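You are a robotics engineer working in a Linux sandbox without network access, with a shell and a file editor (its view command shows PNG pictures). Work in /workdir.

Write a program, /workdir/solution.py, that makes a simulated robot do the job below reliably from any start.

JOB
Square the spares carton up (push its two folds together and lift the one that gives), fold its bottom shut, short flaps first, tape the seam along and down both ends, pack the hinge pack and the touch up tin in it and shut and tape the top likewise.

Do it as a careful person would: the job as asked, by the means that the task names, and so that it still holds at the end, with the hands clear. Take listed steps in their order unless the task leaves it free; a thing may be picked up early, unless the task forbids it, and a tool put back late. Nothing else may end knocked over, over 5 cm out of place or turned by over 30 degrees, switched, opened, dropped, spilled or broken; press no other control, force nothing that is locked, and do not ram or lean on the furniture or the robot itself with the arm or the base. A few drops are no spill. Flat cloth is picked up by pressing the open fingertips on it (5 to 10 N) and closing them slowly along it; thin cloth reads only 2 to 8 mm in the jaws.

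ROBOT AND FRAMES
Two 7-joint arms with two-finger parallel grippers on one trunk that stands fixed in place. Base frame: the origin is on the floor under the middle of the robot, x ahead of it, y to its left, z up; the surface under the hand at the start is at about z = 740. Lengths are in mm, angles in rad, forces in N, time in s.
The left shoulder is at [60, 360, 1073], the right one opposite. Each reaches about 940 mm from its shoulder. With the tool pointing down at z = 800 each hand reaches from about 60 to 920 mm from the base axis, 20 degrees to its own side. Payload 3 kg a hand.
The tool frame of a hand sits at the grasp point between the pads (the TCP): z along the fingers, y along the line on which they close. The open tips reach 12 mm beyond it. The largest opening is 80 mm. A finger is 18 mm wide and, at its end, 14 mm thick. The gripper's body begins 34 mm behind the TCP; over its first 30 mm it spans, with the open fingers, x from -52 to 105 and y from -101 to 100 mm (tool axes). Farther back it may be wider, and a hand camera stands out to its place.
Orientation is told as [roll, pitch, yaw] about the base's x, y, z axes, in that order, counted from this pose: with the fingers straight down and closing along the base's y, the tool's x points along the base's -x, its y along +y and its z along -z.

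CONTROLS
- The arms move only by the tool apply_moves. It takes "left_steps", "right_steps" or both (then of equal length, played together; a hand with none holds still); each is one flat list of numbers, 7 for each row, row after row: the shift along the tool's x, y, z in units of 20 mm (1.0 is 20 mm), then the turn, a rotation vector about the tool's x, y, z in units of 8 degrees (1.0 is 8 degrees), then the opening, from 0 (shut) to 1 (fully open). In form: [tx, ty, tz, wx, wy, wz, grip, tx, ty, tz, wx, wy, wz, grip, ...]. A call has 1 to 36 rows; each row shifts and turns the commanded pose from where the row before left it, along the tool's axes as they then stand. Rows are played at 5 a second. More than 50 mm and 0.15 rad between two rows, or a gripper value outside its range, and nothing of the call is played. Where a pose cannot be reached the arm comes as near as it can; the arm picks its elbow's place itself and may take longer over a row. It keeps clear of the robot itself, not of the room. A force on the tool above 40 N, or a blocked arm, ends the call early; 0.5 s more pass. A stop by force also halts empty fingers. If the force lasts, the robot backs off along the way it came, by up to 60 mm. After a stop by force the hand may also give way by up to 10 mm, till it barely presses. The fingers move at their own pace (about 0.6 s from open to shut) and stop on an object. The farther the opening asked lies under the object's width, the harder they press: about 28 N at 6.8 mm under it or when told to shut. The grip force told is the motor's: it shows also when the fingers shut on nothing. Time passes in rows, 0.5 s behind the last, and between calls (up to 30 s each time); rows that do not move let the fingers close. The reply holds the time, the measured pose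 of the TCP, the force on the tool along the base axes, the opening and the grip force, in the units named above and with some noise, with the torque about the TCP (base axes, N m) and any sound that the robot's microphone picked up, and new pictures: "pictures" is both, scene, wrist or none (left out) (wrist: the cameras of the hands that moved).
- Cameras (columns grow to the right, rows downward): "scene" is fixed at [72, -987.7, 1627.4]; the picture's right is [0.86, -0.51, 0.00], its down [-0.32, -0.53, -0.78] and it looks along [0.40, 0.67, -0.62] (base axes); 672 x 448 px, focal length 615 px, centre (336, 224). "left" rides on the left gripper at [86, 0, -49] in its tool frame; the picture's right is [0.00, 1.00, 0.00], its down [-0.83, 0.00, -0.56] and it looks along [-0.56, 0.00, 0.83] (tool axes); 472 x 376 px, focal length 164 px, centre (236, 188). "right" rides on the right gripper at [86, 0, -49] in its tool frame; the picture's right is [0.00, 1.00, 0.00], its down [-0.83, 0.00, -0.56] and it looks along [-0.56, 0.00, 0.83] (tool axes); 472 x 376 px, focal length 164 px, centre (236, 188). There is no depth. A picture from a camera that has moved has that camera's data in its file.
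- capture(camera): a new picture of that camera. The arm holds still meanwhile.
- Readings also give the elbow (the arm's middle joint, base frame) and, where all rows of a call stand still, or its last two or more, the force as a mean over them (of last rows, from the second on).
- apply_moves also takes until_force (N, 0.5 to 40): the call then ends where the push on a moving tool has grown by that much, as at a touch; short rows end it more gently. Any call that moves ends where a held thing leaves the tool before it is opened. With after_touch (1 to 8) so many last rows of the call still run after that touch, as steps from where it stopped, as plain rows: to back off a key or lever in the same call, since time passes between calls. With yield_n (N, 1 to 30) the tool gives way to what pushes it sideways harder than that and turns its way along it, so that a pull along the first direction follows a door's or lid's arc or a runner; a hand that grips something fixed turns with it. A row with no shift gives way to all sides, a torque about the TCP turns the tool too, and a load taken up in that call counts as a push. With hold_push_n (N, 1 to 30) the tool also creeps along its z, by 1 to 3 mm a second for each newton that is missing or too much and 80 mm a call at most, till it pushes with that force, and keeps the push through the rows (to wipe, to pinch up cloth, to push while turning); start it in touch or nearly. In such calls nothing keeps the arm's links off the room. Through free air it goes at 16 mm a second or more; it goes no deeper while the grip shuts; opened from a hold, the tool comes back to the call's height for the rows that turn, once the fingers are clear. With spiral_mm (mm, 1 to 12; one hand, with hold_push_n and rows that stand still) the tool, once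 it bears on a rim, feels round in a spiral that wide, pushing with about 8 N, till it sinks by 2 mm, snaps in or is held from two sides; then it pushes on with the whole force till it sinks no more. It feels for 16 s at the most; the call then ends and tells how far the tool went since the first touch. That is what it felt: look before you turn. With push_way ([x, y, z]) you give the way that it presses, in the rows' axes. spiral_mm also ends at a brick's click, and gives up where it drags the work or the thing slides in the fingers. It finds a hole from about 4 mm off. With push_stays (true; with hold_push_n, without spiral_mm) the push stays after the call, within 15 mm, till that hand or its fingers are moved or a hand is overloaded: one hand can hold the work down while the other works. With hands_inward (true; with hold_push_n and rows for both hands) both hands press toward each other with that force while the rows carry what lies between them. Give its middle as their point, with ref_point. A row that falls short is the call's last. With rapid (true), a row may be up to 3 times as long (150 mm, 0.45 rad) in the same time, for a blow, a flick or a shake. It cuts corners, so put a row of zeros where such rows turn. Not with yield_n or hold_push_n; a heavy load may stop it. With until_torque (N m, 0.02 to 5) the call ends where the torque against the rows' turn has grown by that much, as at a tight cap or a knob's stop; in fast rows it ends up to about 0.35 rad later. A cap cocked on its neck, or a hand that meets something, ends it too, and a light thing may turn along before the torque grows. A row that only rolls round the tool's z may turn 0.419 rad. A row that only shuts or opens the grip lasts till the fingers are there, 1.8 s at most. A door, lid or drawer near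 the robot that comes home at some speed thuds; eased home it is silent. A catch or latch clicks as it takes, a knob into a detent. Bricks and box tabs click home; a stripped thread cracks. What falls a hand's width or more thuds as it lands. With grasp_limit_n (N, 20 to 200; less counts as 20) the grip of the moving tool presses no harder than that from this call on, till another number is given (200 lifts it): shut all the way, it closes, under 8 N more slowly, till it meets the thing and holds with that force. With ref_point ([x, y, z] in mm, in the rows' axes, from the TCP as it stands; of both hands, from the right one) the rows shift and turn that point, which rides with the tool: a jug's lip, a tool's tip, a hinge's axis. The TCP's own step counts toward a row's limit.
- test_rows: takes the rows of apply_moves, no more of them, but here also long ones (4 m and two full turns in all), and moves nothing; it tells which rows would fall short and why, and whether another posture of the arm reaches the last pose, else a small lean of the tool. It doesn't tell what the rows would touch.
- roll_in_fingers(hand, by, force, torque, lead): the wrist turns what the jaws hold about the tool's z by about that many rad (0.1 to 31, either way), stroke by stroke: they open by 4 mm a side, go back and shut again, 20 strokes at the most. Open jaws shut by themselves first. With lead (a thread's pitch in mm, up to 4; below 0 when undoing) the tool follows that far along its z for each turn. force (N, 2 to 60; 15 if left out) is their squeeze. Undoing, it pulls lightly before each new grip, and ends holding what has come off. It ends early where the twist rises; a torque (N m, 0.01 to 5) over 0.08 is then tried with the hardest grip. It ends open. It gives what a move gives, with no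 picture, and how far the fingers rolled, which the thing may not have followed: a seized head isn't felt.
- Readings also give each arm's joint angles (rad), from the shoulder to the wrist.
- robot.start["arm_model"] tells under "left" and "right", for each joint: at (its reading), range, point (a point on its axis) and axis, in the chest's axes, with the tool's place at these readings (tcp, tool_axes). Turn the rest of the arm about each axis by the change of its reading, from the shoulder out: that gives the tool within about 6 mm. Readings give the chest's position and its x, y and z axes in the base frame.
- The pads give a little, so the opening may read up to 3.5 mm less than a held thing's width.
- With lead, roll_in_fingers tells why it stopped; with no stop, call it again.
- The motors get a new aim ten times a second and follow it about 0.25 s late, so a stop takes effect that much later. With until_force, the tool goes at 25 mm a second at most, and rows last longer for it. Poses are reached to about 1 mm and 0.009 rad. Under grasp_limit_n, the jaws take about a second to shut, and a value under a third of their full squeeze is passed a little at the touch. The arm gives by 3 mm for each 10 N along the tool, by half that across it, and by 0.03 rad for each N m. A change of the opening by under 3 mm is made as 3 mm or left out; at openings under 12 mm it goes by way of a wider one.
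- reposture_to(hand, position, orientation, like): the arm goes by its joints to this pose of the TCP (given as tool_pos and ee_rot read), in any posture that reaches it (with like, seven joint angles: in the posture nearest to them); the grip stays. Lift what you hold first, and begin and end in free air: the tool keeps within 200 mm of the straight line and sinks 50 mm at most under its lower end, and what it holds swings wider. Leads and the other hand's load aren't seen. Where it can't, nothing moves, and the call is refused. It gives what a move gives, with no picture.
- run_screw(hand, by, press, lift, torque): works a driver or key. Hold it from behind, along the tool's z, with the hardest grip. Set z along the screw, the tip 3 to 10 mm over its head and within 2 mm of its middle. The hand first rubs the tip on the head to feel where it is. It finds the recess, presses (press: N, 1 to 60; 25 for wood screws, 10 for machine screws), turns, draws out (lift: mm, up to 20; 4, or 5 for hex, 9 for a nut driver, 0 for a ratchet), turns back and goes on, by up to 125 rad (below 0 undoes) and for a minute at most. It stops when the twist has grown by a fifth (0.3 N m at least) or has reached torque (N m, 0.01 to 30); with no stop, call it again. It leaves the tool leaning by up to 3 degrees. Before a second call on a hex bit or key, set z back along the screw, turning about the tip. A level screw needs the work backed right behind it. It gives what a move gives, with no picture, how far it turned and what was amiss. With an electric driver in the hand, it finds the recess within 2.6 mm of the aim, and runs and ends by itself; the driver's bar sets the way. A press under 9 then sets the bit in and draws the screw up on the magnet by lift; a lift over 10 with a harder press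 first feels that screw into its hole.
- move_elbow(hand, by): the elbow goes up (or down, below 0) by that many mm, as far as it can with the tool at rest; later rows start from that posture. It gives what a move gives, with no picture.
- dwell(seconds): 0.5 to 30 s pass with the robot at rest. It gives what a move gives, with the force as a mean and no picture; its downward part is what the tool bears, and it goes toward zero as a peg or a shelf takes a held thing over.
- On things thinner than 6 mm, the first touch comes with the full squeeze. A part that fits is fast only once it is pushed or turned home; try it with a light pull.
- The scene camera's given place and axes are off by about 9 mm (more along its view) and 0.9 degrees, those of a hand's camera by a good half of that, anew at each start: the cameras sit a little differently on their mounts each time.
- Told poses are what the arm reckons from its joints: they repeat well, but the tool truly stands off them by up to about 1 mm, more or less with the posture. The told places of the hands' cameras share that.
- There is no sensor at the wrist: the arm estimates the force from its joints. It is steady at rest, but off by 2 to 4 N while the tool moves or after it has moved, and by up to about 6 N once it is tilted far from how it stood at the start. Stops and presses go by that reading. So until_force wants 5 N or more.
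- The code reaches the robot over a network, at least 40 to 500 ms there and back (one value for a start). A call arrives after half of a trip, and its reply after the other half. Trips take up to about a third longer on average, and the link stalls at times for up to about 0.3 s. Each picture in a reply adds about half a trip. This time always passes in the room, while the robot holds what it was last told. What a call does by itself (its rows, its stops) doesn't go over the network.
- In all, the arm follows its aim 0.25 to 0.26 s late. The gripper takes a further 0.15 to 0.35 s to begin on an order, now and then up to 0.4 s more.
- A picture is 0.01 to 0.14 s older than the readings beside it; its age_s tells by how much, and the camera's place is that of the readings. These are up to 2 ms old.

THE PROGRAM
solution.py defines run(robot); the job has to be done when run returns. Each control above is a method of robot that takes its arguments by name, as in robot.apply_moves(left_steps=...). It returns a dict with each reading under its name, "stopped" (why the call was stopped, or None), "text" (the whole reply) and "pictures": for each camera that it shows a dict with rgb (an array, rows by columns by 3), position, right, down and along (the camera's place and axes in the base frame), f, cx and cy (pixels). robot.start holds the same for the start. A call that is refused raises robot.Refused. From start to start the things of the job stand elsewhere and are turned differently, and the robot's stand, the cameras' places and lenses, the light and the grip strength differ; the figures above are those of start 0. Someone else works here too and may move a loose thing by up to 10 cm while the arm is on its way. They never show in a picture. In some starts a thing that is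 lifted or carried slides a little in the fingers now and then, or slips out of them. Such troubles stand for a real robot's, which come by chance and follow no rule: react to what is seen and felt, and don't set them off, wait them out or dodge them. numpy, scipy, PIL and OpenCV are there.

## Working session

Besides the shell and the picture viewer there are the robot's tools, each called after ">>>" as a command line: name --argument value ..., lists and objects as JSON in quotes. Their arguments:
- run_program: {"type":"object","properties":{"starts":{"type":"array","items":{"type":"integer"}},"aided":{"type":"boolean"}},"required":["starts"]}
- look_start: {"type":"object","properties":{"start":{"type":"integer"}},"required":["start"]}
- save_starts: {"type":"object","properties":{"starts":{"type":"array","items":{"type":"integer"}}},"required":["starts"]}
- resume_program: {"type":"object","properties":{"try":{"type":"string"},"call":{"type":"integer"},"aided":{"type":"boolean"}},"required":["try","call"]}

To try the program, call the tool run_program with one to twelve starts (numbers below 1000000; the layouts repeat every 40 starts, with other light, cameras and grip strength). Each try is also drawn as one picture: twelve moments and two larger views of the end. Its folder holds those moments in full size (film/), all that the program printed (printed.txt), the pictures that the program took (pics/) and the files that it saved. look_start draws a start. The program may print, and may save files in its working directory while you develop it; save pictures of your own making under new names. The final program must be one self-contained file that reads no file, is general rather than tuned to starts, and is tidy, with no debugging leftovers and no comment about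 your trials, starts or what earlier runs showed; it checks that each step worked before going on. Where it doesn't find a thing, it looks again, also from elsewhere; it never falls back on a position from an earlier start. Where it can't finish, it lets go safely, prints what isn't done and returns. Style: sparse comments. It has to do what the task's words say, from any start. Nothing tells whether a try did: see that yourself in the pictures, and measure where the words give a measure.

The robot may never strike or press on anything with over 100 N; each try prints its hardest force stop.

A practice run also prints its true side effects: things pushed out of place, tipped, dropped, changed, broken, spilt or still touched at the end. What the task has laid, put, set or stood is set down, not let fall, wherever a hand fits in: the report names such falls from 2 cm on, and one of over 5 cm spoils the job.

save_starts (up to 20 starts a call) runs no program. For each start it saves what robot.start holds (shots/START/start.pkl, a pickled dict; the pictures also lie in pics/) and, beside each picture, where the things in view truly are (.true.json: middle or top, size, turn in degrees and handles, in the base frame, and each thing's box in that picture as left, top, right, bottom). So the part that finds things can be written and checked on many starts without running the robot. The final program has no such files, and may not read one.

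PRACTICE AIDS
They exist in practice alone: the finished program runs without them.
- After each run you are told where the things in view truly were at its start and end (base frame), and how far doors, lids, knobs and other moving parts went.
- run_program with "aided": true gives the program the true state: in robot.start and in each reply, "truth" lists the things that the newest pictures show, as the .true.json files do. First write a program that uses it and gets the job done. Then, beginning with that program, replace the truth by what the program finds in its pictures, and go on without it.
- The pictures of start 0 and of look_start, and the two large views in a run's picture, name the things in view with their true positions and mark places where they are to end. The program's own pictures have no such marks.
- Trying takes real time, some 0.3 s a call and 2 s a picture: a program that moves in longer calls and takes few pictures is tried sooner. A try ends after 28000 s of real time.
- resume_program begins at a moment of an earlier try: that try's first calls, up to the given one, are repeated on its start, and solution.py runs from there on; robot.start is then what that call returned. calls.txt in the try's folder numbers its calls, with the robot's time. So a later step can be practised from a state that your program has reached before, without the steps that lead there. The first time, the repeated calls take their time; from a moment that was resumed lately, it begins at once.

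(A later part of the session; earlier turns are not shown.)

>>> run_program --starts '[21,10,23,32,40,7,12,28]' --aided true

```text
start 21: the program ran to its end; ended at 494 s after 156 calls; force stops 0; side effects: none; picture: runs/066_start21/film.png
truly, at the start (base frame, mm): spares carton middle [748.0, 141.0, 742.0], turned -100.0 degrees; hinge pack middle [548.0, 226.0, 760.0], turned -129.0 degrees; spares carton inside top [706.0, 148.0, 813.0], turned -100.0 degrees; touch up tin middle [560.0, 57.0, 769.0], turned 64.0 degrees; circuit breaker middle [635.0, 475.0, 778.0], turned -90.0 degrees; spares carton back bottom flap middle [640.0, 18.0, 751.0], turned to 0.0 degrees (shut 90.0, open 0.0); circuit breaker middle [635.0, 525.0, 778.0], turned -90.0 degrees; thumb screw middle [535.0, 560.0, 758.0], turned -90.0 degrees; fault current switch middle [635.0, 590.0, 778.0], turned -90.0 degrees; spares carton back wall middle [723.0, 3.0, 751.0], turned to 178.0 degrees (shut 90.0, open 0.0); circuit breaker middle [765.0, 490.0, 778.0], turned -90.0 degrees; spares carton left bottom flap middle [674.0, 185.0, 748.0], turned to 0.0 degrees (shut 90.0, open 0.0); blue tape gun middle [641.0, -294.0, 769.0], turned 10.0 degrees; spares carton front bottom flap middle [665.0, 156.0, 742.0], turned to 0.0 degrees (shut 90.0, open 0.0); circuit breaker middle [765.0, 540.0, 778.0], turned -90.0 degrees; spares carton left wall middle [753.0, 171.0, 748.0], turned to 2.0 degrees (shut 90.0, open 0.0)
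truly, at the end (base frame, mm): spares carton middle [581.0, 212.0, 859.0], turned 180.0 degrees; hinge pack middle [769.0, 375.0, 760.0], turned -135.0 degrees; spares carton inside top [580.0, 140.0, 901.0], turned 180.0 degrees; touch up tin middle [536.0, 374.0, 769.0], turned 45.0 degrees; spares carton front bottom flap middle [581.0, 184.0, 930.0], turned to 50.8 degrees (shut 90.0, open 0.0); spares carton left bottom flap middle [647.0, 139.0, 905.0], turned to 86.8 degrees (shut 90.0, open 0.0); circuit breaker middle [635.0, 475.0, 778.0], turned -90.0 degrees; blue tape gun middle [533.0, -246.0, 783.0], turned 1.0 degrees; spares carton right bottom flap middle [514.0, 140.0, 905.0], turned to 86.8 degrees (shut 90.0, open 0.0); spares carton back bottom flap middle [580.0, 96.0, 930.0], turned to 50.8 degrees (shut 90.0, open 0.0); circuit breaker middle [635.0, 525.0, 778.0], turned -90.0 degrees; circuit breaker middle [765.0, 490.0, 778.0], turned -90.0 degrees; spares carton front top flap middle [581.0, 212.0, 775.0], turned to -0.3 degrees (shut 90.0, open 0.0); circuit breaker middle [765.0, 540.0, 778.0], turned -90.0 degrees; spares carton right wall middle [479.0, 140.0, 859.0], turned to 89.9 degrees (shut 90.0, open 0.0); thumb screw middle [535.0, 560.0, 758.0], turned -90.0 degrees
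truly, parts that move: spares carton back bottom flap turns from 90 (shut) to 0 (open) degrees: 0 at the start, 0 to 90.3 on the way, 50.8 at the end; spares carton back wall turns from 90 (shut) to 0 (open) degrees: 178 at the start, 76.3 to 178 on the way, 90.1 at the end; spares carton left bottom flap turns from 90 (shut) to 0 (open) degrees: 0 at the start, 0 to 93.4 on the way, 86.8 at the end; spares carton front bottom flap turns from 90 (shut) to 0 (open) degrees: 0 at the start, 0 to 90.3 on the way, 50.8 at the end; spares carton left wall turns from 90 (shut) to 0 (open) degrees: 2 at the start, 2 to 103.7 on the way, 89.9 at the end; spares carton left top flap turns from 90 (shut) to 0 (open) degrees: 0 at the start, 0 to 1.2 on the way, 1.2 at the end; spares carton front top flap turns from 90 (shut) to 0 (open) degrees: 0 at the start, -6 to 1.5 on the way, -0.3 at the end; spares carton back top flap turns from 90 (shut) to 0 (open) degrees: 0 at the start, -0.8 to 8.8 on the way, 1.2 at the end

start 10: the program ran to its end; ended at 620 s after 188 calls; force stops 0; side effects: none; picture: runs/066_start10/film.png
truly, at the start (base frame, mm): hinge pack middle [672.0, 24.0, 760.0], turned 120.0 degrees; spares carton inside top [714.0, -134.0, 813.0], turned -112.0 degrees; touch up tin middle [806.0, 73.0, 769.0], turned 52.0 degrees; spares carton back bottom flap middle [623.0, -249.0, 751.0], turned to 0.0 degrees (shut 90.0, open 0.0); spares carton right bottom flap middle [615.0, -278.0, 744.0], turned to -0.0 degrees (shut 90.0, open 0.0); spares carton back wall middle [701.0, -280.0, 751.0], turned to 178.0 degrees (shut 90.0, open 0.0); spares carton front bottom flap middle [675.0, -119.0, 742.0], turned to 0.0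 degrees (shut 90.0, open 0.0); spares carton right wall middle [690.0, -308.0, 744.0], turned to 2.0 degrees (shut 90.0, open 0.0); spares carton left bottom flap middle [690.0, -92.0, 748.0], turned to 0.0 degrees (shut 90.0, open 0.0); circuit breaker middle [735.0, 375.0, 778.0], turned -90.0 degrees; spares carton left wall middle [764.0, -122.0, 748.0], turned to 2.0 degrees (shut 90.0, open 0.0); spares carton back top flap middle [779.0, -311.0, 751.0], turned to 0.0 degrees (shut 90.0, open 0.0); circuit breaker middle [735.0, 425.0, 778.0], turned -90.0 degrees; spares carton right top flap middle [764.0, -337.0, 744.0], turned to -0.0 degrees (shut 90.0, open 0.0); thumb screw middle [635.0, 460.0, 758.0], turned -90.0 degrees; circuit breaker middle [865.0, 390.0, 778.0], turned -90.0 degrees
truly, at the end (base frame, mm): spares carton middle [624.0, 13.0, 859.0], turned 0.0 degrees; hinge pack middle [646.0, 261.0, 760.0], turned -91.0 degrees; touch up tin middle [804.0, 220.0, 769.0], turned -13.0 degrees; spares carton back bottom flap middle [624.0, 129.0, 930.0], turned to 50.7 degrees (shut 90.0, open 0.0); spares carton front bottom flap middle [624.0, 41.0, 930.0], turned to 50.7 degrees (shut 90.0, open 0.0); spares carton left bottom flap middle [558.0, 85.0, 905.0], turned to 86.8 degrees (shut 90.0, open 0.0); spares carton right bottom flap middle [690.0, 85.0, 905.0], turned to 86.8 degrees (shut 90.0, open 0.0); spares carton back wall middle [624.0, 157.0, 859.0], turned to 90.1 degrees (shut 90.0, open 0.0); spares carton left wall middle [522.0, 86.0, 859.0], turned to 89.9 degrees (shut 90.0, open 0.0); spares carton right wall middle [726.0, 85.0, 859.0], turned to 89.9 degrees (shut 90.0, open 0.0); spares carton back top flap middle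 [624.0, 157.0, 775.0], turned to -0.0 degrees (shut 90.0, open 0.0); spares carton front top flap middle [624.0, 14.0, 775.0], turned to 1.2 degrees (shut 90.0, open 0.0); spares carton left top flap middle [522.0, 86.0, 779.0], turned to 0.0 degrees (shut 90.0, open 0.0); spares carton right top flap middle [726.0, 85.0, 779.0], turned to -0.0 degrees (shut 90.0, open 0.0); circuit breaker middle [735.0, 375.0, 778.0], turned -90.0 degrees; circuit breaker middle [735.0, 425.0, 778.0], turned -90.0 degrees
truly, parts that move: spares carton back bottom flap turns from 90 (shut) to 0 (open) degrees: 0 at the start, -0.5 to 90.3 on the way, 50.7 at the end; spares carton right bottom flap turns from 90 (shut) to 0 (open) degrees: -0 at the start, -0 to 93.4 on the way, 86.8 at the end; spares carton back wall turns from 90 (shut) to 0 (open) degrees: 178 at the start, 76.7 to 178 on the way, 90.1 at the end; spares carton front bottom flap turns from 90 (shut) to 0 (open) degrees: 0 at the start, 0 to 90.3 on the way, 50.7 at the end; spares carton right wall turns from 90 (shut) to 0 (open) degrees: 2 at the start, 2 to 103.3 on the way, 89.9 at the end; spares carton left bottom flap turns from 90 (shut) to 0 (open) degrees: 0 at the start, 0 to 94.1 on the way, 86.8 at the end; spares carton left wall turns from 90 (shut) to 0 (open) degrees: 2 at the start, 2 to 103.3 on the way, 89.9 at the end; spares carton back top flap turns from 90 (shut) to 0 (open) degrees: 0 at the start, -2.6 to 0.7 on the way, -0 at the end

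start 23: the program ran to its end; ended at 434 s after 137 calls; force stops 0; side effects: none; picture: runs/066_start23/film.png
truly, at the start (base frame, mm): spares carton middle [688.0, 30.0, 742.0], turned -73.0 degrees; hinge pack middle [770.0, 216.0, 760.0], turned -101.0 degrees; spares carton inside top [648.0, 18.0, 813.0], turned -73.0 degrees; touch up tin middle [815.0, 341.0, 769.0], turned 156.0 degrees; spares carton back bottom flap middle [648.0, -128.0, 751.0], turned to 0.0 degrees (shut 90.0, open 0.0); spares carton front bottom flap middle [608.0, 6.0, 742.0], turned to 0.0 degrees (shut 90.0, open 0.0); spares carton left bottom flap middle [603.0, 36.0, 748.0], turned to 0.0 degrees (shut 90.0, open 0.0); spares carton right bottom flap middle [660.0, -156.0, 744.0], turned to -0.0 degrees (shut 90.0, open 0.0); spares carton back wall middle [728.0, -104.0, 751.0], turned to 178.0 degrees (shut 90.0, open 0.0); spares carton left wall middle [679.0, 59.0, 748.0], turned to 2.0 degrees (shut 90.0, open 0.0); spares carton right wall middle [737.0, -133.0, 744.0], turned to 2.0 degrees (shut 90.0, open 0.0); spares carton back top flap middle [808.0, -80.0, 751.0], turned to 0.0 degrees (shut 90.0, open 0.0); spares carton left top flap middle [756.0, 82.0, 748.0], turned to 0.0 degrees (shut 90.0, open 0.0); spares carton front top flap middle [768.0, 54.0, 742.0], turned to 0.0 degrees (shut 90.0, open 0.0); circuit breaker middle [735.0, 475.0, 778.0], turned -90.0 degrees; spares carton right top flap middle [813.0, -110.0, 744.0], turned to -0.0 degrees (shut 90.0, open 0.0)
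truly, at the end (base frame, mm): spares carton middle [613.0, -112.0, 859.0], turned -4.0 degrees; hinge pack middle [720.0, 290.0, 760.0], turned 180.0 degrees; touch up tin middle [815.0, 341.0, 769.0], turned 156.0 degrees; spares carton front bottom flap middle [615.0, -84.0, 930.0], turned to 51.1 degrees (shut 90.0, open 0.0); spares carton back bottom flap middle [621.0, 4.0, 930.0], turned to 50.9 degrees (shut 90.0, open 0.0); spares carton right bottom flap middle [684.0, -44.0, 905.0], turned to 86.8 degrees (shut 90.0, open 0.0); spares carton left bottom flap middle [552.0, -36.0, 905.0], turned to 86.9 degrees (shut 90.0, open 0.0); spares carton back wall middle [622.0, 31.0, 859.0], turned to 90.2 degrees (shut 90.0, open 0.0); spares carton left wall middle [516.0, -34.0, 859.0], turned to 89.8 degrees (shut 90.0, open 0.0); spares carton right wall middle [719.0, -47.0, 859.0], turned to 89.8 degrees (shut 90.0, open 0.0); spares carton back top flap middle [622.0, 31.0, 775.0], turned to -0.0 degrees (shut 90.0, open 0.0); spares carton front top flap middle [613.0, -111.0, 775.0], turned to 1.4 degrees (shut 90.0, open 0.0); spares carton left top flap middle [516.0, -34.0, 779.0], turned to 0.3 degrees (shut 90.0, open 0.0); spares carton right top flap middle [719.0, -47.0, 779.0], turned to 0.0 degrees (shut 90.0, open 0.0); blue tape gun middle [942.0, -28.0, 769.0], turned 114.0 degrees
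truly, parts that move: spares carton back bottom flap turns from 90 (shut) to 0 (open) degrees: 0 at the start, 0 to 90.1 on the way, 50.9 at the end; spares carton front bottom flap turns from 90 (shut) to 0 (open) degrees: 0 at the start, 0 to 90.1 on the way, 51.1 at the end; spares carton left bottom flap turns from 90 (shut) to 0 (open) degrees: 0 at the start, 0 to 94 on the way, 86.9 at the end; spares carton right bottom flap turns from 90 (shut) to 0 (open) degrees: -0 at the start, -0.1 to 94 on the way, 86.8 at the end; spares carton back wall turns from 90 (shut) to 0 (open) degrees: 178 at the start, 80 to 178 on the way, 90.2 at the end; spares carton left wall turns from 90 (shut) to 0 (open) degrees: 2 at the start, 2 to 100 on the way, 89.8 at the end; spares carton right wall turns from 90 (shut) to 0 (open) degrees: 2 at the start, 2 to 100 on the way, 89.8 at the end; spares carton back top flap turns from 90 (shut) to 0 (open) degrees: 0 at the start, -5.2 to 0.6 on the way, -0 at the end

start 32: the program ran to its end; ended at 595 s after 217 calls; force stops 0; side effects: none; picture: runs/066_start32/film.png
truly, at the start (base frame, mm): spares carton middle [593.0, 90.0, 742.0], turned -17.0 degrees; hinge pack middle [629.0, 275.0, 760.0], turned -81.0 degrees; spares carton inside top [581.0, 49.0, 813.0], turned -17.0 degrees; touch up tin middle [544.0, 361.0, 769.0], turned 155.0 degrees; circuit breaker middle [635.0, 525.0, 778.0], turned -90.0 degrees; spares carton back bottom flap middle [702.0, -31.0, 751.0], turned to 0.0 degrees (shut 90.0, open 0.0); spares carton back wall middle [727.0, 49.0, 751.0], turned to 178.0 degrees (shut 90.0, open 0.0); circuit breaker middle [635.0, 575.0, 778.0], turned -90.0 degrees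; spares carton front bottom flap middle [569.0, 9.0, 742.0], turned to 0.0 degrees (shut 90.0, open 0.0); spares carton left bottom flap middle [541.0, 22.0, 748.0], turned to 0.0 degrees (shut 90.0, open 0.0); thumb screw middle [535.0, 610.0, 758.0], turned -90.0 degrees; spares carton left wall middle [564.0, 98.0, 748.0], turned to 2.0 degrees (shut 90.0, open 0.0); spares carton leaflet middle [927.0, -1.0, 873.0], turned -102.0 degrees; spares carton back top flap middle [751.0, 129.0, 751.0], turned to 0.0 degrees (shut 90.0, open 0.0); fault current switch middle [635.0, 640.0, 778.0], turned -90.0 degrees; circuit breaker middle [765.0, 540.0, 778.0], turned -90.0 degrees
truly, at the end (base frame, mm): spares carton middle [587.0, -110.0, 859.0], turned 0.0 degrees; hinge pack middle [721.0, 326.0, 760.0], turned 180.0 degrees; spares carton inside top [586.0, -38.0, 901.0], turned 0.0 degrees; touch up tin middle [544.0, 361.0, 769.0], turned 155.0 degrees; spares carton front bottom flap middle [586.0, -74.0, 907.0], turned to 90.3 degrees (shut 90.0, open 0.0); spares carton back bottom flap middle [586.0, -2.0, 907.0], turned to 90.3 degrees (shut 90.0, open 0.0); spares carton back wall middle [586.0, 34.0, 859.0], turned to 90.2 degrees (shut 90.0, open 0.0); spares carton left bottom flap middle [520.0, -38.0, 903.0], turned to 90.0 degrees (shut 90.0, open 0.0); spares carton right bottom flap middle [653.0, -38.0, 903.0], turned to 90.0 degrees (shut 90.0, open 0.0); spares carton left wall middle [485.0, -39.0, 859.0], turned to 89.8 degrees (shut 90.0, open 0.0); spares carton front top flap middle [587.0, -109.0, 775.0], turned to 1.1 degrees (shut 90.0, open 0.0); spares carton back top flap middle [586.0, 34.0, 775.0], turned to -0.1 degrees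 (shut 90.0, open 0.0); spares carton left top flap middle [485.0, -39.0, 779.0], turned to 0.3 degrees (shut 90.0, open 0.0); blue tape gun middle [713.0, -354.0, 769.0], turned -1.0 degrees; spares carton leaflet middle [951.0, -2.0, 873.0], turned -94.0 degrees
truly, parts that move: spares carton back bottom flap turns from 90 (shut) to 0 (open) degrees: 0 at the start, -0.3 to 90.3 on the way, 90.3 at the end; spares carton back wall turns from 90 (shut) to 0 (open) degrees: 178 at the start, 75.2 to 178 on the way, 90.2 at the end; spares carton front bottom flap turns from 90 (shut) to 0 (open) degrees: 0 at the start, 0 to 90.3 on the way, 90.3 at the end; spares carton left bottom flap turns from 90 (shut) to 0 (open) degrees: 0 at the start, 0 to 93.3 on the way, 90 at the end; spares carton left wall turns from 90 (shut) to 0 (open) degrees: 2 at the start, 2 to 104.8 on the way, 89.8 at the end; spares carton back top flap turns from 90 (shut) to 0 (open) degrees: 0 at the start, -2 to 1.2 on the way, -0.1 at the end; spares carton left top flap turns from 90 (shut) to 0 (open) degrees: 0 at the start, 0 to 0.4 on the way, 0.3 at the end; spares carton front top flap turns from 90 (shut) to 0 (open) degrees: 0 at the start, -0.3 to 4.5 on the way, 1.1 at the end

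start 40: the program ran to its end; ended at 436 s after 184 calls; force stops 0; side effects: none; picture: runs/066_start40/film.png
truly, at the start (base frame, mm): spares carton middle [704.0, -206.0, 742.0], turned -100.0 degrees; hinge pack middle [542.0, 132.0, 760.0], turned 125.0 degrees; spares carton inside top [663.0, -199.0, 813.0], turned -100.0 degrees; touch up tin middle [648.0, 19.0, 769.0], turned -95.0 degrees; circuit breaker middle [635.0, 325.0, 778.0], turned -90.0 degrees; circuit breaker middle [635.0, 375.0, 778.0], turned -90.0 degrees; circuit breaker middle [765.0, 340.0, 778.0], turned -90.0 degrees; thumb screw middle [535.0, 410.0, 758.0], turned -90.0 degrees; fault current switch middle [635.0, 440.0, 778.0], turned -90.0 degrees; circuit breaker middle [765.0, 390.0, 778.0], turned -90.0 degrees; spares carton back bottom flap middle [597.0, -329.0, 751.0], turned to 0.0 degrees (shut 90.0, open 0.0); circuit breaker middle [765.0, 440.0, 778.0], turned -90.0 degrees; spares carton back wall middle [680.0, -344.0, 751.0], turned to 178.0 degrees (shut 90.0, open 0.0); spares carton front bottom flap middle [622.0, -192.0, 742.0], turned to 0.0 degrees (shut 90.0, open 0.0); spares carton left bottom flap middle [631.0, -163.0, 748.0], turned to 0.0 degrees (shut 90.0, open 0.0); spares carton back top flap middle [762.0, -359.0, 751.0], turned to 0.0 degrees (shut 90.0, open 0.0)
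truly, at the end (base frame, mm): spares carton middle [594.0, -103.0, 859.0], turned 0.0 degrees; hinge pack middle [524.0, 265.0, 760.0], turned -90.0 degrees; spares carton inside top [594.0, -31.0, 901.0], turned 0.0 degrees; touch up tin middle [746.0, 221.0, 769.0], turned -160.0 degrees; spares carton front bottom flap middle [594.0, -67.0, 907.0], turned to 90.3 degrees (shut 90.0, open 0.0); spares carton back bottom flap middle [594.0, 5.0, 907.0], turned to 90.3 degrees (shut 90.0, open 0.0); spares carton back wall middle [594.0, 41.0, 859.0], turned to 90.3 degrees (shut 90.0, open 0.0); spares carton left bottom flap middle [528.0, -31.0, 903.0], turned to 90.0 degrees (shut 90.0, open 0.0); spares carton right bottom flap middle [660.0, -31.0, 903.0], turned to 90.0 degrees (shut 90.0, open 0.0); spares carton left wall middle [492.0, -31.0, 859.0], turned to 89.7 degrees (shut 90.0, open 0.0); spares carton back top flap middle [594.0, 41.0, 775.0], turned to 0.0 degrees (shut 90.0, open 0.0); spares carton front top flap middle [594.0, -102.0, 775.0], turned to 1.0 degrees (shut 90.0, open 0.0); circuit breaker middle [635.0, 325.0, 778.0], turned -90.0 degrees; circuit breaker middle [635.0, 375.0, 778.0], turned -90.0 degrees; circuit breaker middle [765.0, 340.0, 778.0], turned -90.0 degrees; thumb screw middle [535.0, 410.0, 758.0], turned -90.0 degrees
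truly, parts that move: spares carton back bottom flap turns from 90 (shut) to 0 (open) degrees: 0 at the start, 0 to 90.3 on the way, 90.3 at the end; spares carton back wall turns from 90 (shut) to 0 (open) degrees: 178 at the start, 78.5 to 178 on the way, 90.3 at the end; spares carton front bottom flap turns from 90 (shut) to 0 (open) degrees: 0 at the start, 0 to 90.3 on the way, 90.3 at the end; spares carton left bottom flap turns from 90 (shut) to 0 (open) degrees: 0 at the start, 0 to 93.8 on the way, 90 at the end; spares carton back top flap turns from 90 (shut) to 0 (open) degrees: 0 at the start, -4.1 to 0.8 on the way, 0 at the end; spares carton left wall turns from 90 (shut) to 0 (open) degrees: 2 at the start, 2 to 101.5 on the way, 89.7 at the end; spares carton left top flap turns from 90 (shut) to 0 (open) degrees: 0 at the start, 0 to 0 on the way, 0 at the end; spares carton front top flap turns from 90 (shut) to 0 (open) degrees: 0 at the start, -0.8 to 5.8 on the way, 1 at the end

start 7: the program ran to its end; ended at 426 s after 149 calls; force stops 0; side effects: none; picture: runs/066_start7/film.png
truly, at the start (base frame, mm): spares carton middle [632.0, -120.0, 742.0], turned -39.0 degrees; hinge pack middle [697.0, 140.0, 760.0], turned -84.0 degrees; spares carton inside top [605.0, -153.0, 813.0], turned -39.0 degrees; touch up tin middle [524.0, 161.0, 769.0], turned 96.0 degrees; spares carton left bottom flap middle [558.0, -163.0, 748.0], turned to 0.0 degrees (shut 90.0, open 0.0); spares carton front bottom flap middle [579.0, -185.0, 742.0], turned to 0.0 degrees (shut 90.0, open 0.0); circuit breaker middle [635.0, 325.0, 778.0], turned -90.0 degrees; circuit breaker middle [635.0, 375.0, 778.0], turned -90.0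 degrees; spares carton back bottom flap middle [687.0, -274.0, 751.0], turned to 0.0 degrees (shut 90.0, open 0.0); thumb screw middle [535.0, 410.0, 758.0], turned -90.0 degrees; spares carton left wall middle [609.0, -101.0, 748.0], turned to 2.0 degrees (shut 90.0, open 0.0); fault current switch middle [635.0, 440.0, 778.0], turned -90.0 degrees; circuit breaker middle [765.0, 340.0, 778.0], turned -90.0 degrees; spares carton back wall middle [740.0, -209.0, 751.0], turned to 178.0 degrees (shut 90.0, open 0.0); circuit breaker middle [765.0, 390.0, 778.0], turned -90.0 degrees; blue tape gun middle [708.0, -473.0, 769.0], turned 36.0 degrees
truly, at the end (base frame, mm): spares carton middle [561.0, -108.0, 859.0], turned -4.0 degrees; hinge pack middle [806.0, 220.0, 760.0], turned -135.0 degrees; touch up tin middle [505.0, 254.0, 769.0], turned 76.0 degrees; spares carton front bottom flap middle [563.0, -80.0, 929.0], turned to 52.0 degrees (shut 90.0, open 0.0); spares carton back bottom flap middle [574.0, 7.0, 929.0], turned to 51.8 degrees (shut 90.0, open 0.0); spares carton right bottom flap middle [635.0, -40.0, 904.0], turned to 88.5 degrees (shut 90.0, open 0.0); spares carton left bottom flap middle [502.0, -33.0, 904.0], turned to 88.5 degrees (shut 90.0, open 0.0); spares carton back wall middle [576.0, 35.0, 859.0], turned to 92.2 degrees (shut 90.0, open 0.0); spares carton right wall middle [670.0, -43.0, 859.0], turned to 87.8 degrees (shut 90.0, open 0.0); spares carton left wall middle [467.0, -30.0, 859.0], turned to 87.8 degrees (shut 90.0, open 0.0); spares carton front top flap middle [561.0, -107.0, 775.0], turned to 1.3 degrees (shut 90.0, open 0.0); spares carton back top flap middle [576.0, 36.0, 775.0], turned to -0.9 degrees (shut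 90.0, open 0.0); spares carton right top flap middle [669.0, -43.0, 779.0], turned to 1.3 degrees (shut 90.0, open 0.0); spares carton left top flap middle [467.0, -30.0, 779.0], turned to 0.4 degrees (shut 90.0, open 0.0); circuit breaker middle [635.0, 325.0, 778.0], turned -90.0 degrees; circuit breaker middle [635.0, 375.0, 778.0], turned -90.0 degrees
truly, parts that move: spares carton left bottom flap turns from 90 (shut) to 0 (open) degrees: 0 at the start, 0 to 93.9 on the way, 88.5 at the end; spares carton front bottom flap turns from 90 (shut) to 0 (open) degrees: 0 at the start, 0 to 90 on the way, 52 at the end; spares carton back bottom flap turns from 90 (shut) to 0 (open) degrees: 0 at the start, -0.3 to 90 on the way, 51.8 at the end; spares carton left wall turns from 90 (shut) to 0 (open) degrees: 2 at the start, 2 to 99.9 on the way, 87.8 at the end; spares carton back wall turns from 90 (shut) to 0 (open) degrees: 178 at the start, 80.1 to 178 on the way, 92.2 at the end; spares carton left top flap turns from 90 (shut) to 0 (open) degrees: 0 at the start, 0 to 0.4 on the way, 0.4 at the end; spares carton front top flap turns from 90 (shut) to 0 (open) degrees: 0 at the start, -0.8 to 8.4 on the way, 1.3 at the end; spares carton back top flap turns from 90 (shut) to 0 (open) degrees: 0 at the start, -6 to 0.5 on the way, -0.9 at the end

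start 12: the program ran to its end; ended at 767 s after 255 calls; force stops 0; side effects: none; picture: runs/066_start12/film.png
truly, at the start (base frame, mm): spares carton middle [700.0, 16.0, 742.0], turned -74.0 degrees; hinge pack middle [552.0, 205.0, 760.0], turned -53.0 degrees; spares carton inside top [660.0, 5.0, 813.0], turned -74.0 degrees; touch up tin middle [678.0, 185.0, 769.0], turned -151.0 degrees; spares carton back bottom flap middle [658.0, -141.0, 751.0], turned to 0.0 degrees (shut 90.0, open 0.0); circuit breaker middle [635.0, 425.0, 778.0], turned -90.0 degrees; spares carton front bottom flap middle [619.0, -7.0, 742.0], turned to 0.0 degrees (shut 90.0, open 0.0); thumb screw middle [535.0, 510.0, 758.0], turned -90.0 degrees; circuit breaker middle [635.0, 475.0, 778.0], turned -90.0 degrees; spares carton left bottom flap middle [615.0, 24.0, 748.0], turned to 0.0 degrees (shut 90.0, open 0.0); spares carton back wall middle [738.0, -118.0, 751.0], turned to 178.0 degrees (shut 90.0, open 0.0); blue tape gun middle [685.0, -446.0, 769.0], turned 25.0 degrees; fault current switch middle [635.0, 540.0, 778.0], turned -90.0 degrees; spares carton left wall middle [692.0, 45.0, 748.0], turned to 2.0 degrees (shut 90.0, open 0.0); circuit breaker middle [765.0, 440.0, 778.0], turned -90.0 degrees; spares carton back top flap middle [819.0, -96.0, 751.0], turned to 0.0 degrees (shut 90.0, open 0.0)
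truly, at the end (base frame, mm): spares carton middle [579.0, -111.0, 859.0], turned 0.0 degrees; hinge pack middle [518.0, 265.0, 760.0], turned 90.0 degrees; spares carton inside top [580.0, -39.0, 901.0], turned 0.0 degrees; touch up tin middle [742.0, 230.0, 769.0], turned 144.0 degrees; spares carton front bottom flap middle [579.0, -75.0, 907.0], turned to 90.3 degrees (shut 90.0, open 0.0); spares carton back bottom flap middle [580.0, -3.0, 907.0], turned to 90.3 degrees (shut 90.0, open 0.0); spares carton back wall middle [580.0, 33.0, 859.0], turned to 90.2 degrees (shut 90.0, open 0.0); spares carton right bottom flap middle [646.0, -39.0, 903.0], turned to 90.0 degrees (shut 90.0, open 0.0); spares carton left bottom flap middle [514.0, -39.0, 903.0], turned to 90.0 degrees (shut 90.0, open 0.0); spares carton right wall middle [682.0, -39.0, 859.0], turned to 89.8 degrees (shut 90.0, open 0.0); spares carton left wall middle [478.0, -39.0, 859.0], turned to 89.8 degrees (shut 90.0, open 0.0); spares carton front top flap middle [579.0, -110.0, 775.0], turned to 1.0 degrees (shut 90.0, open 0.0); spares carton back top flap middle [580.0, 33.0, 775.0], turned to -0.0 degrees (shut 90.0, open 0.0); spares carton right top flap middle [682.0, -39.0, 779.0], turned to 0.0 degrees (shut 90.0, open 0.0); spares carton left top flap middle [478.0, -39.0, 779.0], turned to 0.3 degrees (shut 90.0, open 0.0); blue tape gun middle [686.0, -448.0, 769.0], turned 25.0 degrees
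truly, parts that move: spares carton back bottom flap turns from 90 (shut) to 0 (open) degrees: 0 at the start, 0 to 90.3 on the way, 90.3 at the end; spares carton front bottom flap turns from 90 (shut) to 0 (open) degrees: 0 at the start, 0 to 90.3 on the way, 90.3 at the end; spares carton left bottom flap turns from 90 (shut) to 0 (open) degrees: 0 at the start, 0 to 93.7 on the way, 90 at the end; spares carton back wall turns from 90 (shut) to 0 (open) degrees: 178 at the start, 74.9 to 178 on the way, 90.2 at the end; spares carton left wall turns from 90 (shut) to 0 (open) degrees: 2 at the start, 2 to 105.1 on the way, 89.8 at the end; spares carton back top flap turns from 90 (shut) to 0 (open) degrees: 0 at the start, -3.6 to 0.9 on the way, -0 at the end; spares carton left top flap turns from 90 (shut) to 0 (open) degrees: 0 at the start, 0 to 0.4 on the way, 0.3 at the end; spares carton front top flap turns from 90 (shut) to 0 (open) degrees: 0 at the start, 0 to 6.3 on the way, 1 at the end

start 28: the program ran to its end; ended at 319 s after 114 calls; force stops 1, the hardest at 40 N; side effects: none; picture: runs/066_start28/film.png
truly, at the start (base frame, mm): spares carton middle [650.0, 40.0, 742.0], turned -90.0 degrees; hinge pack middle [551.0, 187.0, 760.0], turned -65.0 degrees; spares carton inside top [608.0, 40.0, 813.0], turned -90.0 degrees; touch up tin middle [751.0, 304.0, 769.0], turned 113.0 degrees; spares carton back wall middle [650.0, -100.0, 751.0], turned to 178.0 degrees (shut 90.0, open 0.0); spares carton back top flap middle [734.0, -100.0, 751.0], turned to 0.0 degrees (shut 90.0, open 0.0); spares carton back bottom flap middle [566.0, -100.0, 751.0], turned to 0.0 degrees (shut 90.0, open 0.0); blue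 tape gun middle [659.0, -346.0, 769.0], turned 10.0 degrees; spares carton front top flap middle [734.0, 40.0, 742.0], turned to 0.0 degrees (shut 90.0, open 0.0); spares carton left wall middle [650.0, 70.0, 748.0], turned to 2.0 degrees (shut 90.0, open 0.0); spares carton left top flap middle [730.0, 70.0, 748.0], turned to 0.0 degrees (shut 90.0, open 0.0); spares carton front bottom flap middle [566.0, 40.0, 742.0], turned to 0.0 degrees (shut 90.0, open 0.0); spares carton left bottom flap middle [570.0, 70.0, 748.0], turned to 0.0 degrees (shut 90.0, open 0.0); spares carton leaflet middle [989.0, -40.0, 873.0], turned -90.0 degrees; circuit breaker middle [635.0, 525.0, 778.0], turned -90.0 degrees; circuit breaker middle [635.0, 575.0, 778.0], turned -90.0 degrees
truly, at the end (base frame, mm): spares carton middle [131.0, -338.0, 145.0], turned -74.0 degrees; hinge pack middle [520.0, 320.0, 760.0], turned 90.0 degrees; touch up tin middle [751.0, 304.0, 769.0], turned 113.0 degrees; blue tape gun middle [662.0, -344.0, 769.0], turned 10.0 degrees
truly, parts that move: spares carton back wall turns from 90 (shut) to 0 (open) degrees: 178 at the start, 79.6 to 178 on the way, 90.2 at the end; spares carton back top flap turns from 90 (shut) to 0 (open) degrees: 0 at the start, -4.6 to 2.4 on the way, 0.5 at the end; spares carton back bottom flap turns from 90 (shut) to 0 (open) degrees: 0 at the start, -0.1 to 90 on the way, 39.9 at the end; spares carton front top flap turns from 90 (shut) to 0 (open) degrees: 0 at the start, -0.5 to 7.2 on the way, 6.6 at the end; spares carton left wall turns from 90 (shut) to 0 (open) degrees: 2 at the start, 2 to 100.4 on the way, 89.8 at the end; spares carton left top flap turns from 90 (shut) to 0 (open) degrees: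 0 at the start, 0 to 0 on the way, 0 at the end; spares carton front bottom flap turns from 90 (shut) to 0 (open) degrees: 0 at the start, 0 to 90 on the way, 36.9 at the end; spares carton left bottom flap turns from 90 (shut) to 0 (open) degrees: 0 at the start, 0 to 93.3 on the way, 85.4 at the end
```

```bash
cd /workdir; for s in 21 10 23 32 40 7 12 28; do echo "== $s"; awk '/DROP/{p=1} p' runs/066_start$s/out.txt | grep -E "DROP|STEP|Could|Stopped|SEE tape|thud" | cut -c1-110 | awk '!s[$0]++' | head -22; done
```

```text
== 21
DROP draw_tape:1183 15 of 20
#104 draw_tape:1183 t268 L[521 12 924] F[0 4 16] R[695 -79 1115] F[-6 -3 -3] w0.0 bbf=90 btf=8 fbf=90 ftf=-6 l
Could not tape: the hand is empty.
   SEE tape gun q0.85 [ 852.3 -232.2  157.6] {} err [-0.7  0.8  0.6]
STEP make_room face [ 852.3 -232.2  157.6]
STEP retrieve_gun face [ 852.3 -232.2  157.6]
   SEE tape gun q0.88 [ 609.1 -310.    88.2] {} err [-0.9 -1.   0.2]
STEP retrieve_gun face [ 609.1 -310.    88.2]
   SEE tape gun q0.31 [ 669.7 -249.6   88.2] {} err [225.7  -1.6  -2.8]
   SEE tape gun q0.28 [ 669.7 -249.6   88.2] {} err [225.7  -1.6  -2.8]
Could not retrieve gun: the tape gun was not found.
   SEE tape gun q0.26 [ 669.7 -249.6   88.2] {} err [225.7  -1.6  -2.8]
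Stopped, as the tape gun was not found. Still to do: shut and tape the bottom, pack the hinge pack, pack the t
== 10
DROP draw_tape:1183 13 of 24
Could not tape: the hand is empty.
   SEE tape gun q0.91 [ 747.2 -116.9 -167.1] {} err [-0.8  0.1 -0.1]
STEP make_room base [ 747.2 -116.9 -167.1]
STEP retrieve_gun base [ 747.2 -116.9 -167.1]
   SEE tape gun q0.87 [ 978.  -419.9 -207.6] {} err [-1.  -0.9 -0.6]
STEP retrieve_gun base [ 978.  -419.9 -207.6]
   SEE tape gun q0.87 [ 960.5 -468.8 -217.2] {} err [-1.5 -0.8 -0.2]
STEP retrieve_gun base [ 960.5 -468.8 -217.2]
   SEE tape gun q0.84 [ 939.2 -489.7 -223.8] {} err [-1.8 -1.7 -0.8]
STEP retrieve_gun base [ 939.2 -489.7 -223.8]
   SEE tape gun q0.86 [ 921.3 -502.4 -229. ] {} err [-1.7 -1.4  0. ]
STEP retrieve_gun base [ 921.3 -502.4 -229. ]
   SEE tape gun q0.90 [ 902.4 -513.8 -234.7] {} err [-1.6 -0.8  0.3]
STEP retrieve_gun base [ 902.4 -513.8 -234.7]
Stopped, as the step 'retrieve gun' does not work. Still to do: shut and tape the bottom, pack the hinge pack,
== 23
DROP draw_tape:1183 13 of 21
#96 draw_tape:1183 t284 L[543 -34 924] F[-2 3 15] w49.8 R[670 -171 1092] F[1 0 0] w0.0 bbf=90 btf=-5 fbf=90 ft
Could not tape: the hand is empty.
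   SEE tape gun q0.85 [ 992.9 -105.9  113.7] {} 
STEP retrieve_gun base [ 992.9 -105.9  113.7]
Could not retrieve gun: a pose is out of reach.
   SEE tape gun q0.87 [ 994.  -105.8  113.5] {} err [-2.   1.2 -0.5]
STEP retrieve_gun base [ 994.  -105.8  113.5]
   SEE tape gun q0.88 [ 993.8 -106.   113.3] {} err [-2.2  1.  -0.7]
STEP retrieve_gun base [ 993.8 -106.   113.3]
   SEE tape gun q0.89 [ 994.2 -105.5  113.5] {} err [-1.8  1.5 -0.5]
STEP retrieve_gun base [ 994.2 -105.5  113.5]
   SEE tape gun q0.87 [ 994.1 -105.7  113.4] {} err [-1.9  1.3 -0.6]
STEP retrieve_gun base [ 994.1 -105.7  113.4]
   SEE tape gun q0.87 [ 994.1 -105.7  113.6] {} err [-1.9  1.3 -0.4]
STEP retrieve_gun base [ 994.1 -105.7  113.6]
Stopped, as the step 'retrieve gun' does not work. Still to do: shut and tape the bottom, pack the hinge pack,
== 32
DROP draw_tape:1183 11 of 20
#95 draw_tape:1183 t261 L[520 -28 923] F[1 1 16] w49.5 R[641 -172 1068] F[2 -2 0] w0.0 bbf=90 fbf=90 ftf=2 lbf
Could not tape: the hand is empty.
   SEE tape gun q0.69 [ 798.8   17.2 -121.1] {} err [-0.2  0.2 -0.1]
STEP make_room base [ 798.8   17.2 -121.1]
STEP retrieve_gun base [ 798.8   17.2 -121.1]
Could not retrieve gun: the hand is empty.
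   SEE tape gun q0.61 [666.  -81.7 -55.2] {} err [ 0.  -3.7 -0.2]
STEP retrieve_gun base [666.  -81.7 -55.2]
   SEE tape gun q0.86 [ 621.3 -274.8  -29.8] {} err [0.3 0.2 0.2]
STEP take_gun base [ 621.3 -274.8  -29.8]
   SEE tape gun q0.77 [ 620.8 -275.1  -29.8] {} err [-0.2 -0.1  0.2]
   SEE tape gun q0.59 [ 620.6 -275.1  -29.9] {} err [-0.4 -0.1  0.1]
STEP put_gun_back base [ 620.8 -275.1  -29.8]
   SEE tape gun q0.68 [ 619.3 -370.8   -0.3] {} err [-0.7  0.2 -0.3]
STEP turn_seam_ahead base [ 619.3 -370.8   -0.3]
STEP take_gun base [ 619.3 -370.8   -0.3]
   SEE tape gun q0.69 [ 619.4 -371.    -0.3] {} err [-0.6 -0.  -0.3]
   SEE tape gun q0.57 [ 618.9 -371.3   -0.4] {} err [-1.1 -0.3 -0.4]
STEP tape base [ 619.4 -371.    -0.3]
   SEE tape gun q0.72 [ 619.3 -370.9   -0.5] {} err [0.3 0.1 0.5]
STEP lay_on_end base [ 619.3 -370.9   -0.5]
== 40
DROP draw_tape:1183 14 of 27
   SEE tape gun q0.78 [ 606.5 -543.5   -9.1] {} err [ 0.5 -2.5 -0.1]
STEP take_gun base [ 606.5 -543.5   -9.1]
   SEE tape gun q0.76 [ 606.7 -543.7   -9.1] {} err [ 0.7 -2.7 -0.1]
   SEE tape gun q0.68 [ 606.2 -543.4   -8.9] {} err [ 0.2 -2.4  0.1]
STEP tape base [ 606.7 -543.7   -9.1]
   SEE tape gun q0.80 [ 610.  -545.8   -9.1] {} err [ 1.  -2.8 -0.1]
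STEP lay_on_end base [ 610.  -545.8   -9.1]
Stopped, as TEST OVER. Still to do: pack the hinge pack, pack the touch up tin, shut and tape the top.
== 7
DROP draw_tape:1183 17 of 21
#103 draw_tape:1183 t277 L[521 -28 923] F[-0 2 14] R[717 -100 1116] F[3 1 -1] w0.0 bbf=90 btf=-5 fbf=90 ftf=7 
Could not tape: the hand is empty.
   SEE tape gun q0.91 [ 930.6 -125.7   91.8] {} err [-0.4  1.3 -0.2]
STEP retrieve_gun base [ 930.6 -125.7   91.8]
Could not retrieve gun: a pose is out of reach.
   SEE tape gun q0.86 [ 931.  -126.    91.9] {} err [-0.   1.  -0.1]
STEP retrieve_gun base [ 931.  -126.    91.9]
   SEE tape gun q0.86 [ 930.7 -126.2   91.9] {} err [-0.3  0.8 -0.1]
STEP retrieve_gun base [ 930.7 -126.2   91.9]
   SEE tape gun q0.91 [ 931.1 -126.1   92. ] {} err [0.1 0.9 0. ]
STEP retrieve_gun base [ 931.1 -126.1   92. ]
   SEE tape gun q0.88 [ 931.1 -126.1   92. ] {} err [ 0.1  0.9 -0. ]
   SEE tape gun q0.90 [ 930.7 -126.1   91.9] {} err [-0.3  0.9 -0.1]
STEP retrieve_gun base [ 930.7 -126.1   91.9]
Stopped, as the step 'retrieve gun' does not work. Still to do: shut and tape the bottom, pack the hinge pack,
== 12
DROP draw_tape:1183 11 of 21
#102 draw_tape:1183 t285 L[520 -30 924] F[-1 -2 14] w50.4 R[634 -180 1043] F[0 -1 1] w0.0 bbf=90 fbf=90 ftf=1 
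Could not tape: the hand is empty.
   SEE tape gun q0.89 [820.1 -95.8 195.4] {} err [ 1.1 -0.8  0.4]
STEP make_room base [820.1 -95.8 195.4]
STEP retrieve_gun base [820.1 -95.8 195.4]
   SEE tape gun q0.84 [ 904.  -370.8  150.2] {} err [ 1.  -0.8  0.2]
STEP retrieve_gun base [ 904.  -370.8  150.2]
   SEE tape gun q0.85 [ 856.1 -443.9  132.7] {} err [ 0.1 -0.9 -0.3]
STEP retrieve_gun base [ 856.1 -443.9  132.7]
   SEE tape gun q0.86 [ 816.6 -465.8  121.5] {} err [ 0.6 -0.8 -0.5]
STEP retrieve_gun base [ 816.6 -465.8  121.5]
   SEE tape gun q0.80 [ 578.  -358.   -30.2] {} err [ 0.  -1.  -0.2]
STEP take_gun base [ 578.  -358.   -30.2]
   SEE tape gun q0.84 [ 577.6 -357.2  -30.3] {} err [-0.4 -0.2 -0.3]
   SEE tape gun q0.56 [ 577.6 -357.1  -30.1] {} err [-0.4 -0.1 -0.1]
STEP put_gun_back base [ 577.6 -357.2  -30.3]
   SEE tape gun q0.67 [ 607.9 -503.3   24.9] {} err [-0.1 -1.3 -0.1]
STEP turn_seam_ahead base [ 607.9 -503.3   24.9]
STEP take_gun base [ 607.9 -503.3   24.9]
   SEE tape gun q0.71 [ 607.7 -503.3   24.8] {} err [-0.3 -1.3 -0.2]
   SEE tape gun q0.56 [ 606.8 -503.8   24.7] {} err [-1.2 -1.8 -0.3]
== 28
DROP draw_tape:1183 9 of 20
#103 put_gun_back:889 t285 R[597 -318 894] F[0 -0 -1] w22.1  in[-15 -0 3] p-0 d2 heard: thud
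   SEE tape gun q0.75 [ 572.  -375.     9.5] {} err [ 0.   2.  -0.5]
Stopped, as the carton was not found. Still to do: shut and tape the bottom, pack the hinge pack, pack the tou
```

```bash
cd /workdir && tail -42 runs/066_start28/out.txt | cut -c1-210
```

```text
#80 draw_tape:1179 t232 L[523 -22 1003] F[-0 -0 3] bbf=39 fbf=39 ftf=1 lbf=86 lw=90 rbf=86 in[60 0 -0] p0 d-0 
#81 draw_tape:1180 t236 L[523 -24 928] F[-1 -2 18] bbf=83 btf=1 fbf=81 lbf=89 lw=90 rbf=89 in[60 1 -0] p0 d-0 
#82 draw_tape:1181 t237 L[523 -23 924] F[-2 -1 18] w67.0 bbf=90 fbf=90 ftf=2 lbf=90 lw=90 rbf=90 in[60 1 -0] p0 d-0 
DROP draw_tape:1183 9 of 20
#83 draw_tape:1183 t239 L[523 -23 923] F[-2 2 17] w49.1 R[627 -181 1020] F[1 -1 -6] w22.1 bbf=90 btf=-5 fbf=90 ftf=7 lbf=90 lw=90 rbf=90 in[60 -1 0] p-0 d-1 
#84 draw_tape:1183 t241 L[523 -23 927] F[-2 -1 10] R[627 -181 1022] F[2 -0 2] w35.8 bbf=86 btf=-2 fbf=86 ftf=7 lbf=89 lw=90 rbf=89 in[-28 17 -0] p-30 d-1 stopped in row 2 (right hand): the force on the tool pas
#85 draw_tape:1183 t247 L[523 -23 927] F[-1 -1 9] R[794 -24 1114] F[1 0 -3] w22.1 bbf=86 btf=-1 fbf=87 ftf=7 lbf=89 lw=90 rbf=89 in[-7 0 4] p0 d7 
#86 gun_has_slid:878 t248 L[523 -23 927] F[-1 -1 10] R[794 -23 1114] F[2 -0 -3] w22.1 bbf=86 btf=-1 fbf=87 lbf=89 lw=90 rbf=89 in[-7 -1 4] p-0 d6 
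#87 draw_tape:1187 t250 L[523 -23 927] F[-1 -1 9] R[787 -22 1030] F[1 1 -3] w22.1 bbf=86 btf=-1 fbf=87 lbf=89 lw=90 rbf=89 in[-7 -0 4] p-0 d7 
#88 lay:1154 t252 L[522 -23 926] F[-3 -1 9] R[767 -23 1030] F[6 0 -4] w22.4 bbf=86 btf=-1 fbf=87 lbf=89 lw=90 rbf=89 in[-8 -1 4] p2 d6 
#89 lay:1154 t254 L[522 -24 926] F[-4 -1 10] R[765 -24 1030] F[6 0 -2] w23.0 bbf=86 btf=-1 fbf=87 lbf=89 lw=90 rbf=89 in[-7 -1 4] p4 d6 
#90 lay:1154 t256 L[522 -24 926] F[-4 -1 9] R[763 -23 1030] F[8 -1 -4] w23.7 bbf=86 btf=-1 fbf=87 lbf=89 lw=90 rbf=89 in[-8 -1 3] p6 d7 
#91 lay:1154 t258 L[522 -24 926] F[-4 -1 9] R[761 -24 1031] F[8 -0 -1] w24.3 bbf=86 btf=-1 fbf=87 lbf=89 lw=90 rbf=89 in[-8 -1 4] p7 d6 
#92 lay:1154 t260 L[522 -24 926] F[-4 -1 10] R[759 -24 1031] F[9 -0 -3] w25.1 bbf=86 btf=-1 fbf=87 lbf=89 lw=90 rbf=89 in[-9 -2 4] p10 d6 
#93 lay:1154 t262 L[522 -24 926] F[-4 -1 10] R[768 -24 1048] F[7 -1 -4] w25.4 bbf=86 btf=-1 fbf=87 lbf=89 lw=90 rbf=89 in[-9 -1 3] p11 d7 
#94 lay:1154 t264 L[521 -24 926] F[-5 -1 9] R[765 -24 1049] F[10 -1 -2] w25.8 bbf=86 fbf=87 lbf=89 lw=90 rbf=89 in[-9 -2 4] p12 d7 
#95 lay:1154 t266 L[521 -24 926] F[-5 -1 10] R[764 -23 1048] F[9 1 -3] w26.2 bbf=86 fbf=87 lbf=89 lw=90 rbf=89 in[-9 -2 4] p13 d6 
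#96 lay:1154 t268 L[521 -24 926] F[-5 -1 9] R[762 -24 1048] F[10 1 -3] w26.7 bbf=86 fbf=87 lbf=89 lw=90 rbf=89 in[-10 -3 4] p14 d7 
#97 lay:1154 t270 L[521 -24 926] F[-6 -1 10] R[760 -24 1048] F[9 0 -3] w26.9 bbf=86 fbf=87 lbf=89 lw=90 rbf=89 in[-9 -2 4] p14 d6 
#98 lay:1161 t272 L[522 -24 926] F[-4 -2 10] R[782 -22 1047] F[1 1 -3] w22.1 bbf=86 fbf=87 lbf=89 lw=90 rbf=89 in[-12 -0 4] p0 d5 
The tape was not run to its end: it does not take.
#99 gun_has_slid:878 t273 L[522 -24 926] F[-4 -2 9] R[782 -22 1047] F[1 1 -3] w22.1 bbf=86 fbf=87 lbf=89 lw=90 rbf=89 in[-12 0 4] p1 d5 
#100 tape:1130 t276 L[522 -24 926] F[-3 -1 9] R[782 -22 1153] F[1 -0 -2] w22.1 bbf=86 fbf=87 lbf=89 lw=90 rbf=89 in[-13 -0 4] p0 d5 
#101 tape:1131 t278 L[523 -23 993] F[-1 -1 3] bbf=49 fbf=49 lbf=87 lw=90 rbf=87 in[-13 -0 4] p0 d6 
#102 tape:1132 t282 R[461 -323 1153] F[0 1 -1] w22.1 bbf=40 fbf=37 lbf=85 lw=90 rbf=86 in[-13 0 4] p0 d6 
#103 put_gun_back:889 t285 R[597 -318 894] F[0 -0 -1] w22.1  in[-15 -0 3] p-0 d2 heard: thud
#104 gun_has_slid:878 t286 R[596 -318 894] F[0 -1 0] w22.1  in[-15 0 3] p-0 d2 
#105 put_gun_back:891 t288 R[617 -291 919] F[1 1 -4] w22.1  in[-15 0 4] p-0 d2 
#106 put_gun_back:892 t294 R[558 -378 771] F[-0 1 3] w22.1  in[-14 0 3] p-0 d1 
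#107 put_gun_back:893 t297 R[557 -379 772] F[-0 -0 -4]  
#108 put_gun_back:894 t298 R[556 -379 839] F[1 0 -2]  
#109 hover:789 t300 R[657 -362 914] F[-1 -0 -2]  
   SEE tape gun q0.75 [ 572.  -375.     9.5] {} err [ 0.   2.  -0.5]
#110 put_gun_back:899 t303 R[560 -330 1060] F[0 -1 -3]  
#111 see_carton:767 t306 L[595 102 1088] F[0 -0 -2] R[596 -147 1079] F[-0 -1 -1]  
   SEE spares carton q0.15 [595.8 -22.2  -0.4] {'corner': 90, 'bottom_short': 84, 'bottom_long': 40, 'long_skew': 1} 
#112 see_carton:767 t310 L[525 148 1110] F[1 -1 1] R[526 -193 1109] F[-1 0 -1]  
   SEE spares carton q0.09 [595.8 -22.2  -0.4] {'corner': 90, 'bottom_short': 84, 'bottom_long': 40, 'long_skew': 1} 
#113 see_carton:767 t315 L[616 208 1139] F[1 -0 -1] R[616 -252 1140] F[0 -0 -2]  
   SEE spares carton q0.15 [595.8 -22.2  -0.4] {'corner': 90, 'bottom_short': 84, 'bottom_long': 40, 'long_skew': 1} 
#114 back_off:590 t319 L[616 208 1139] F[0 -0 -2] R[616 -252 1140] F[0 -0 -2]  
Stopped, as the carton was not found. Still to do: shut and tape the bottom, pack the hinge pack, pack the touch up tin, shut and tape the top.
```

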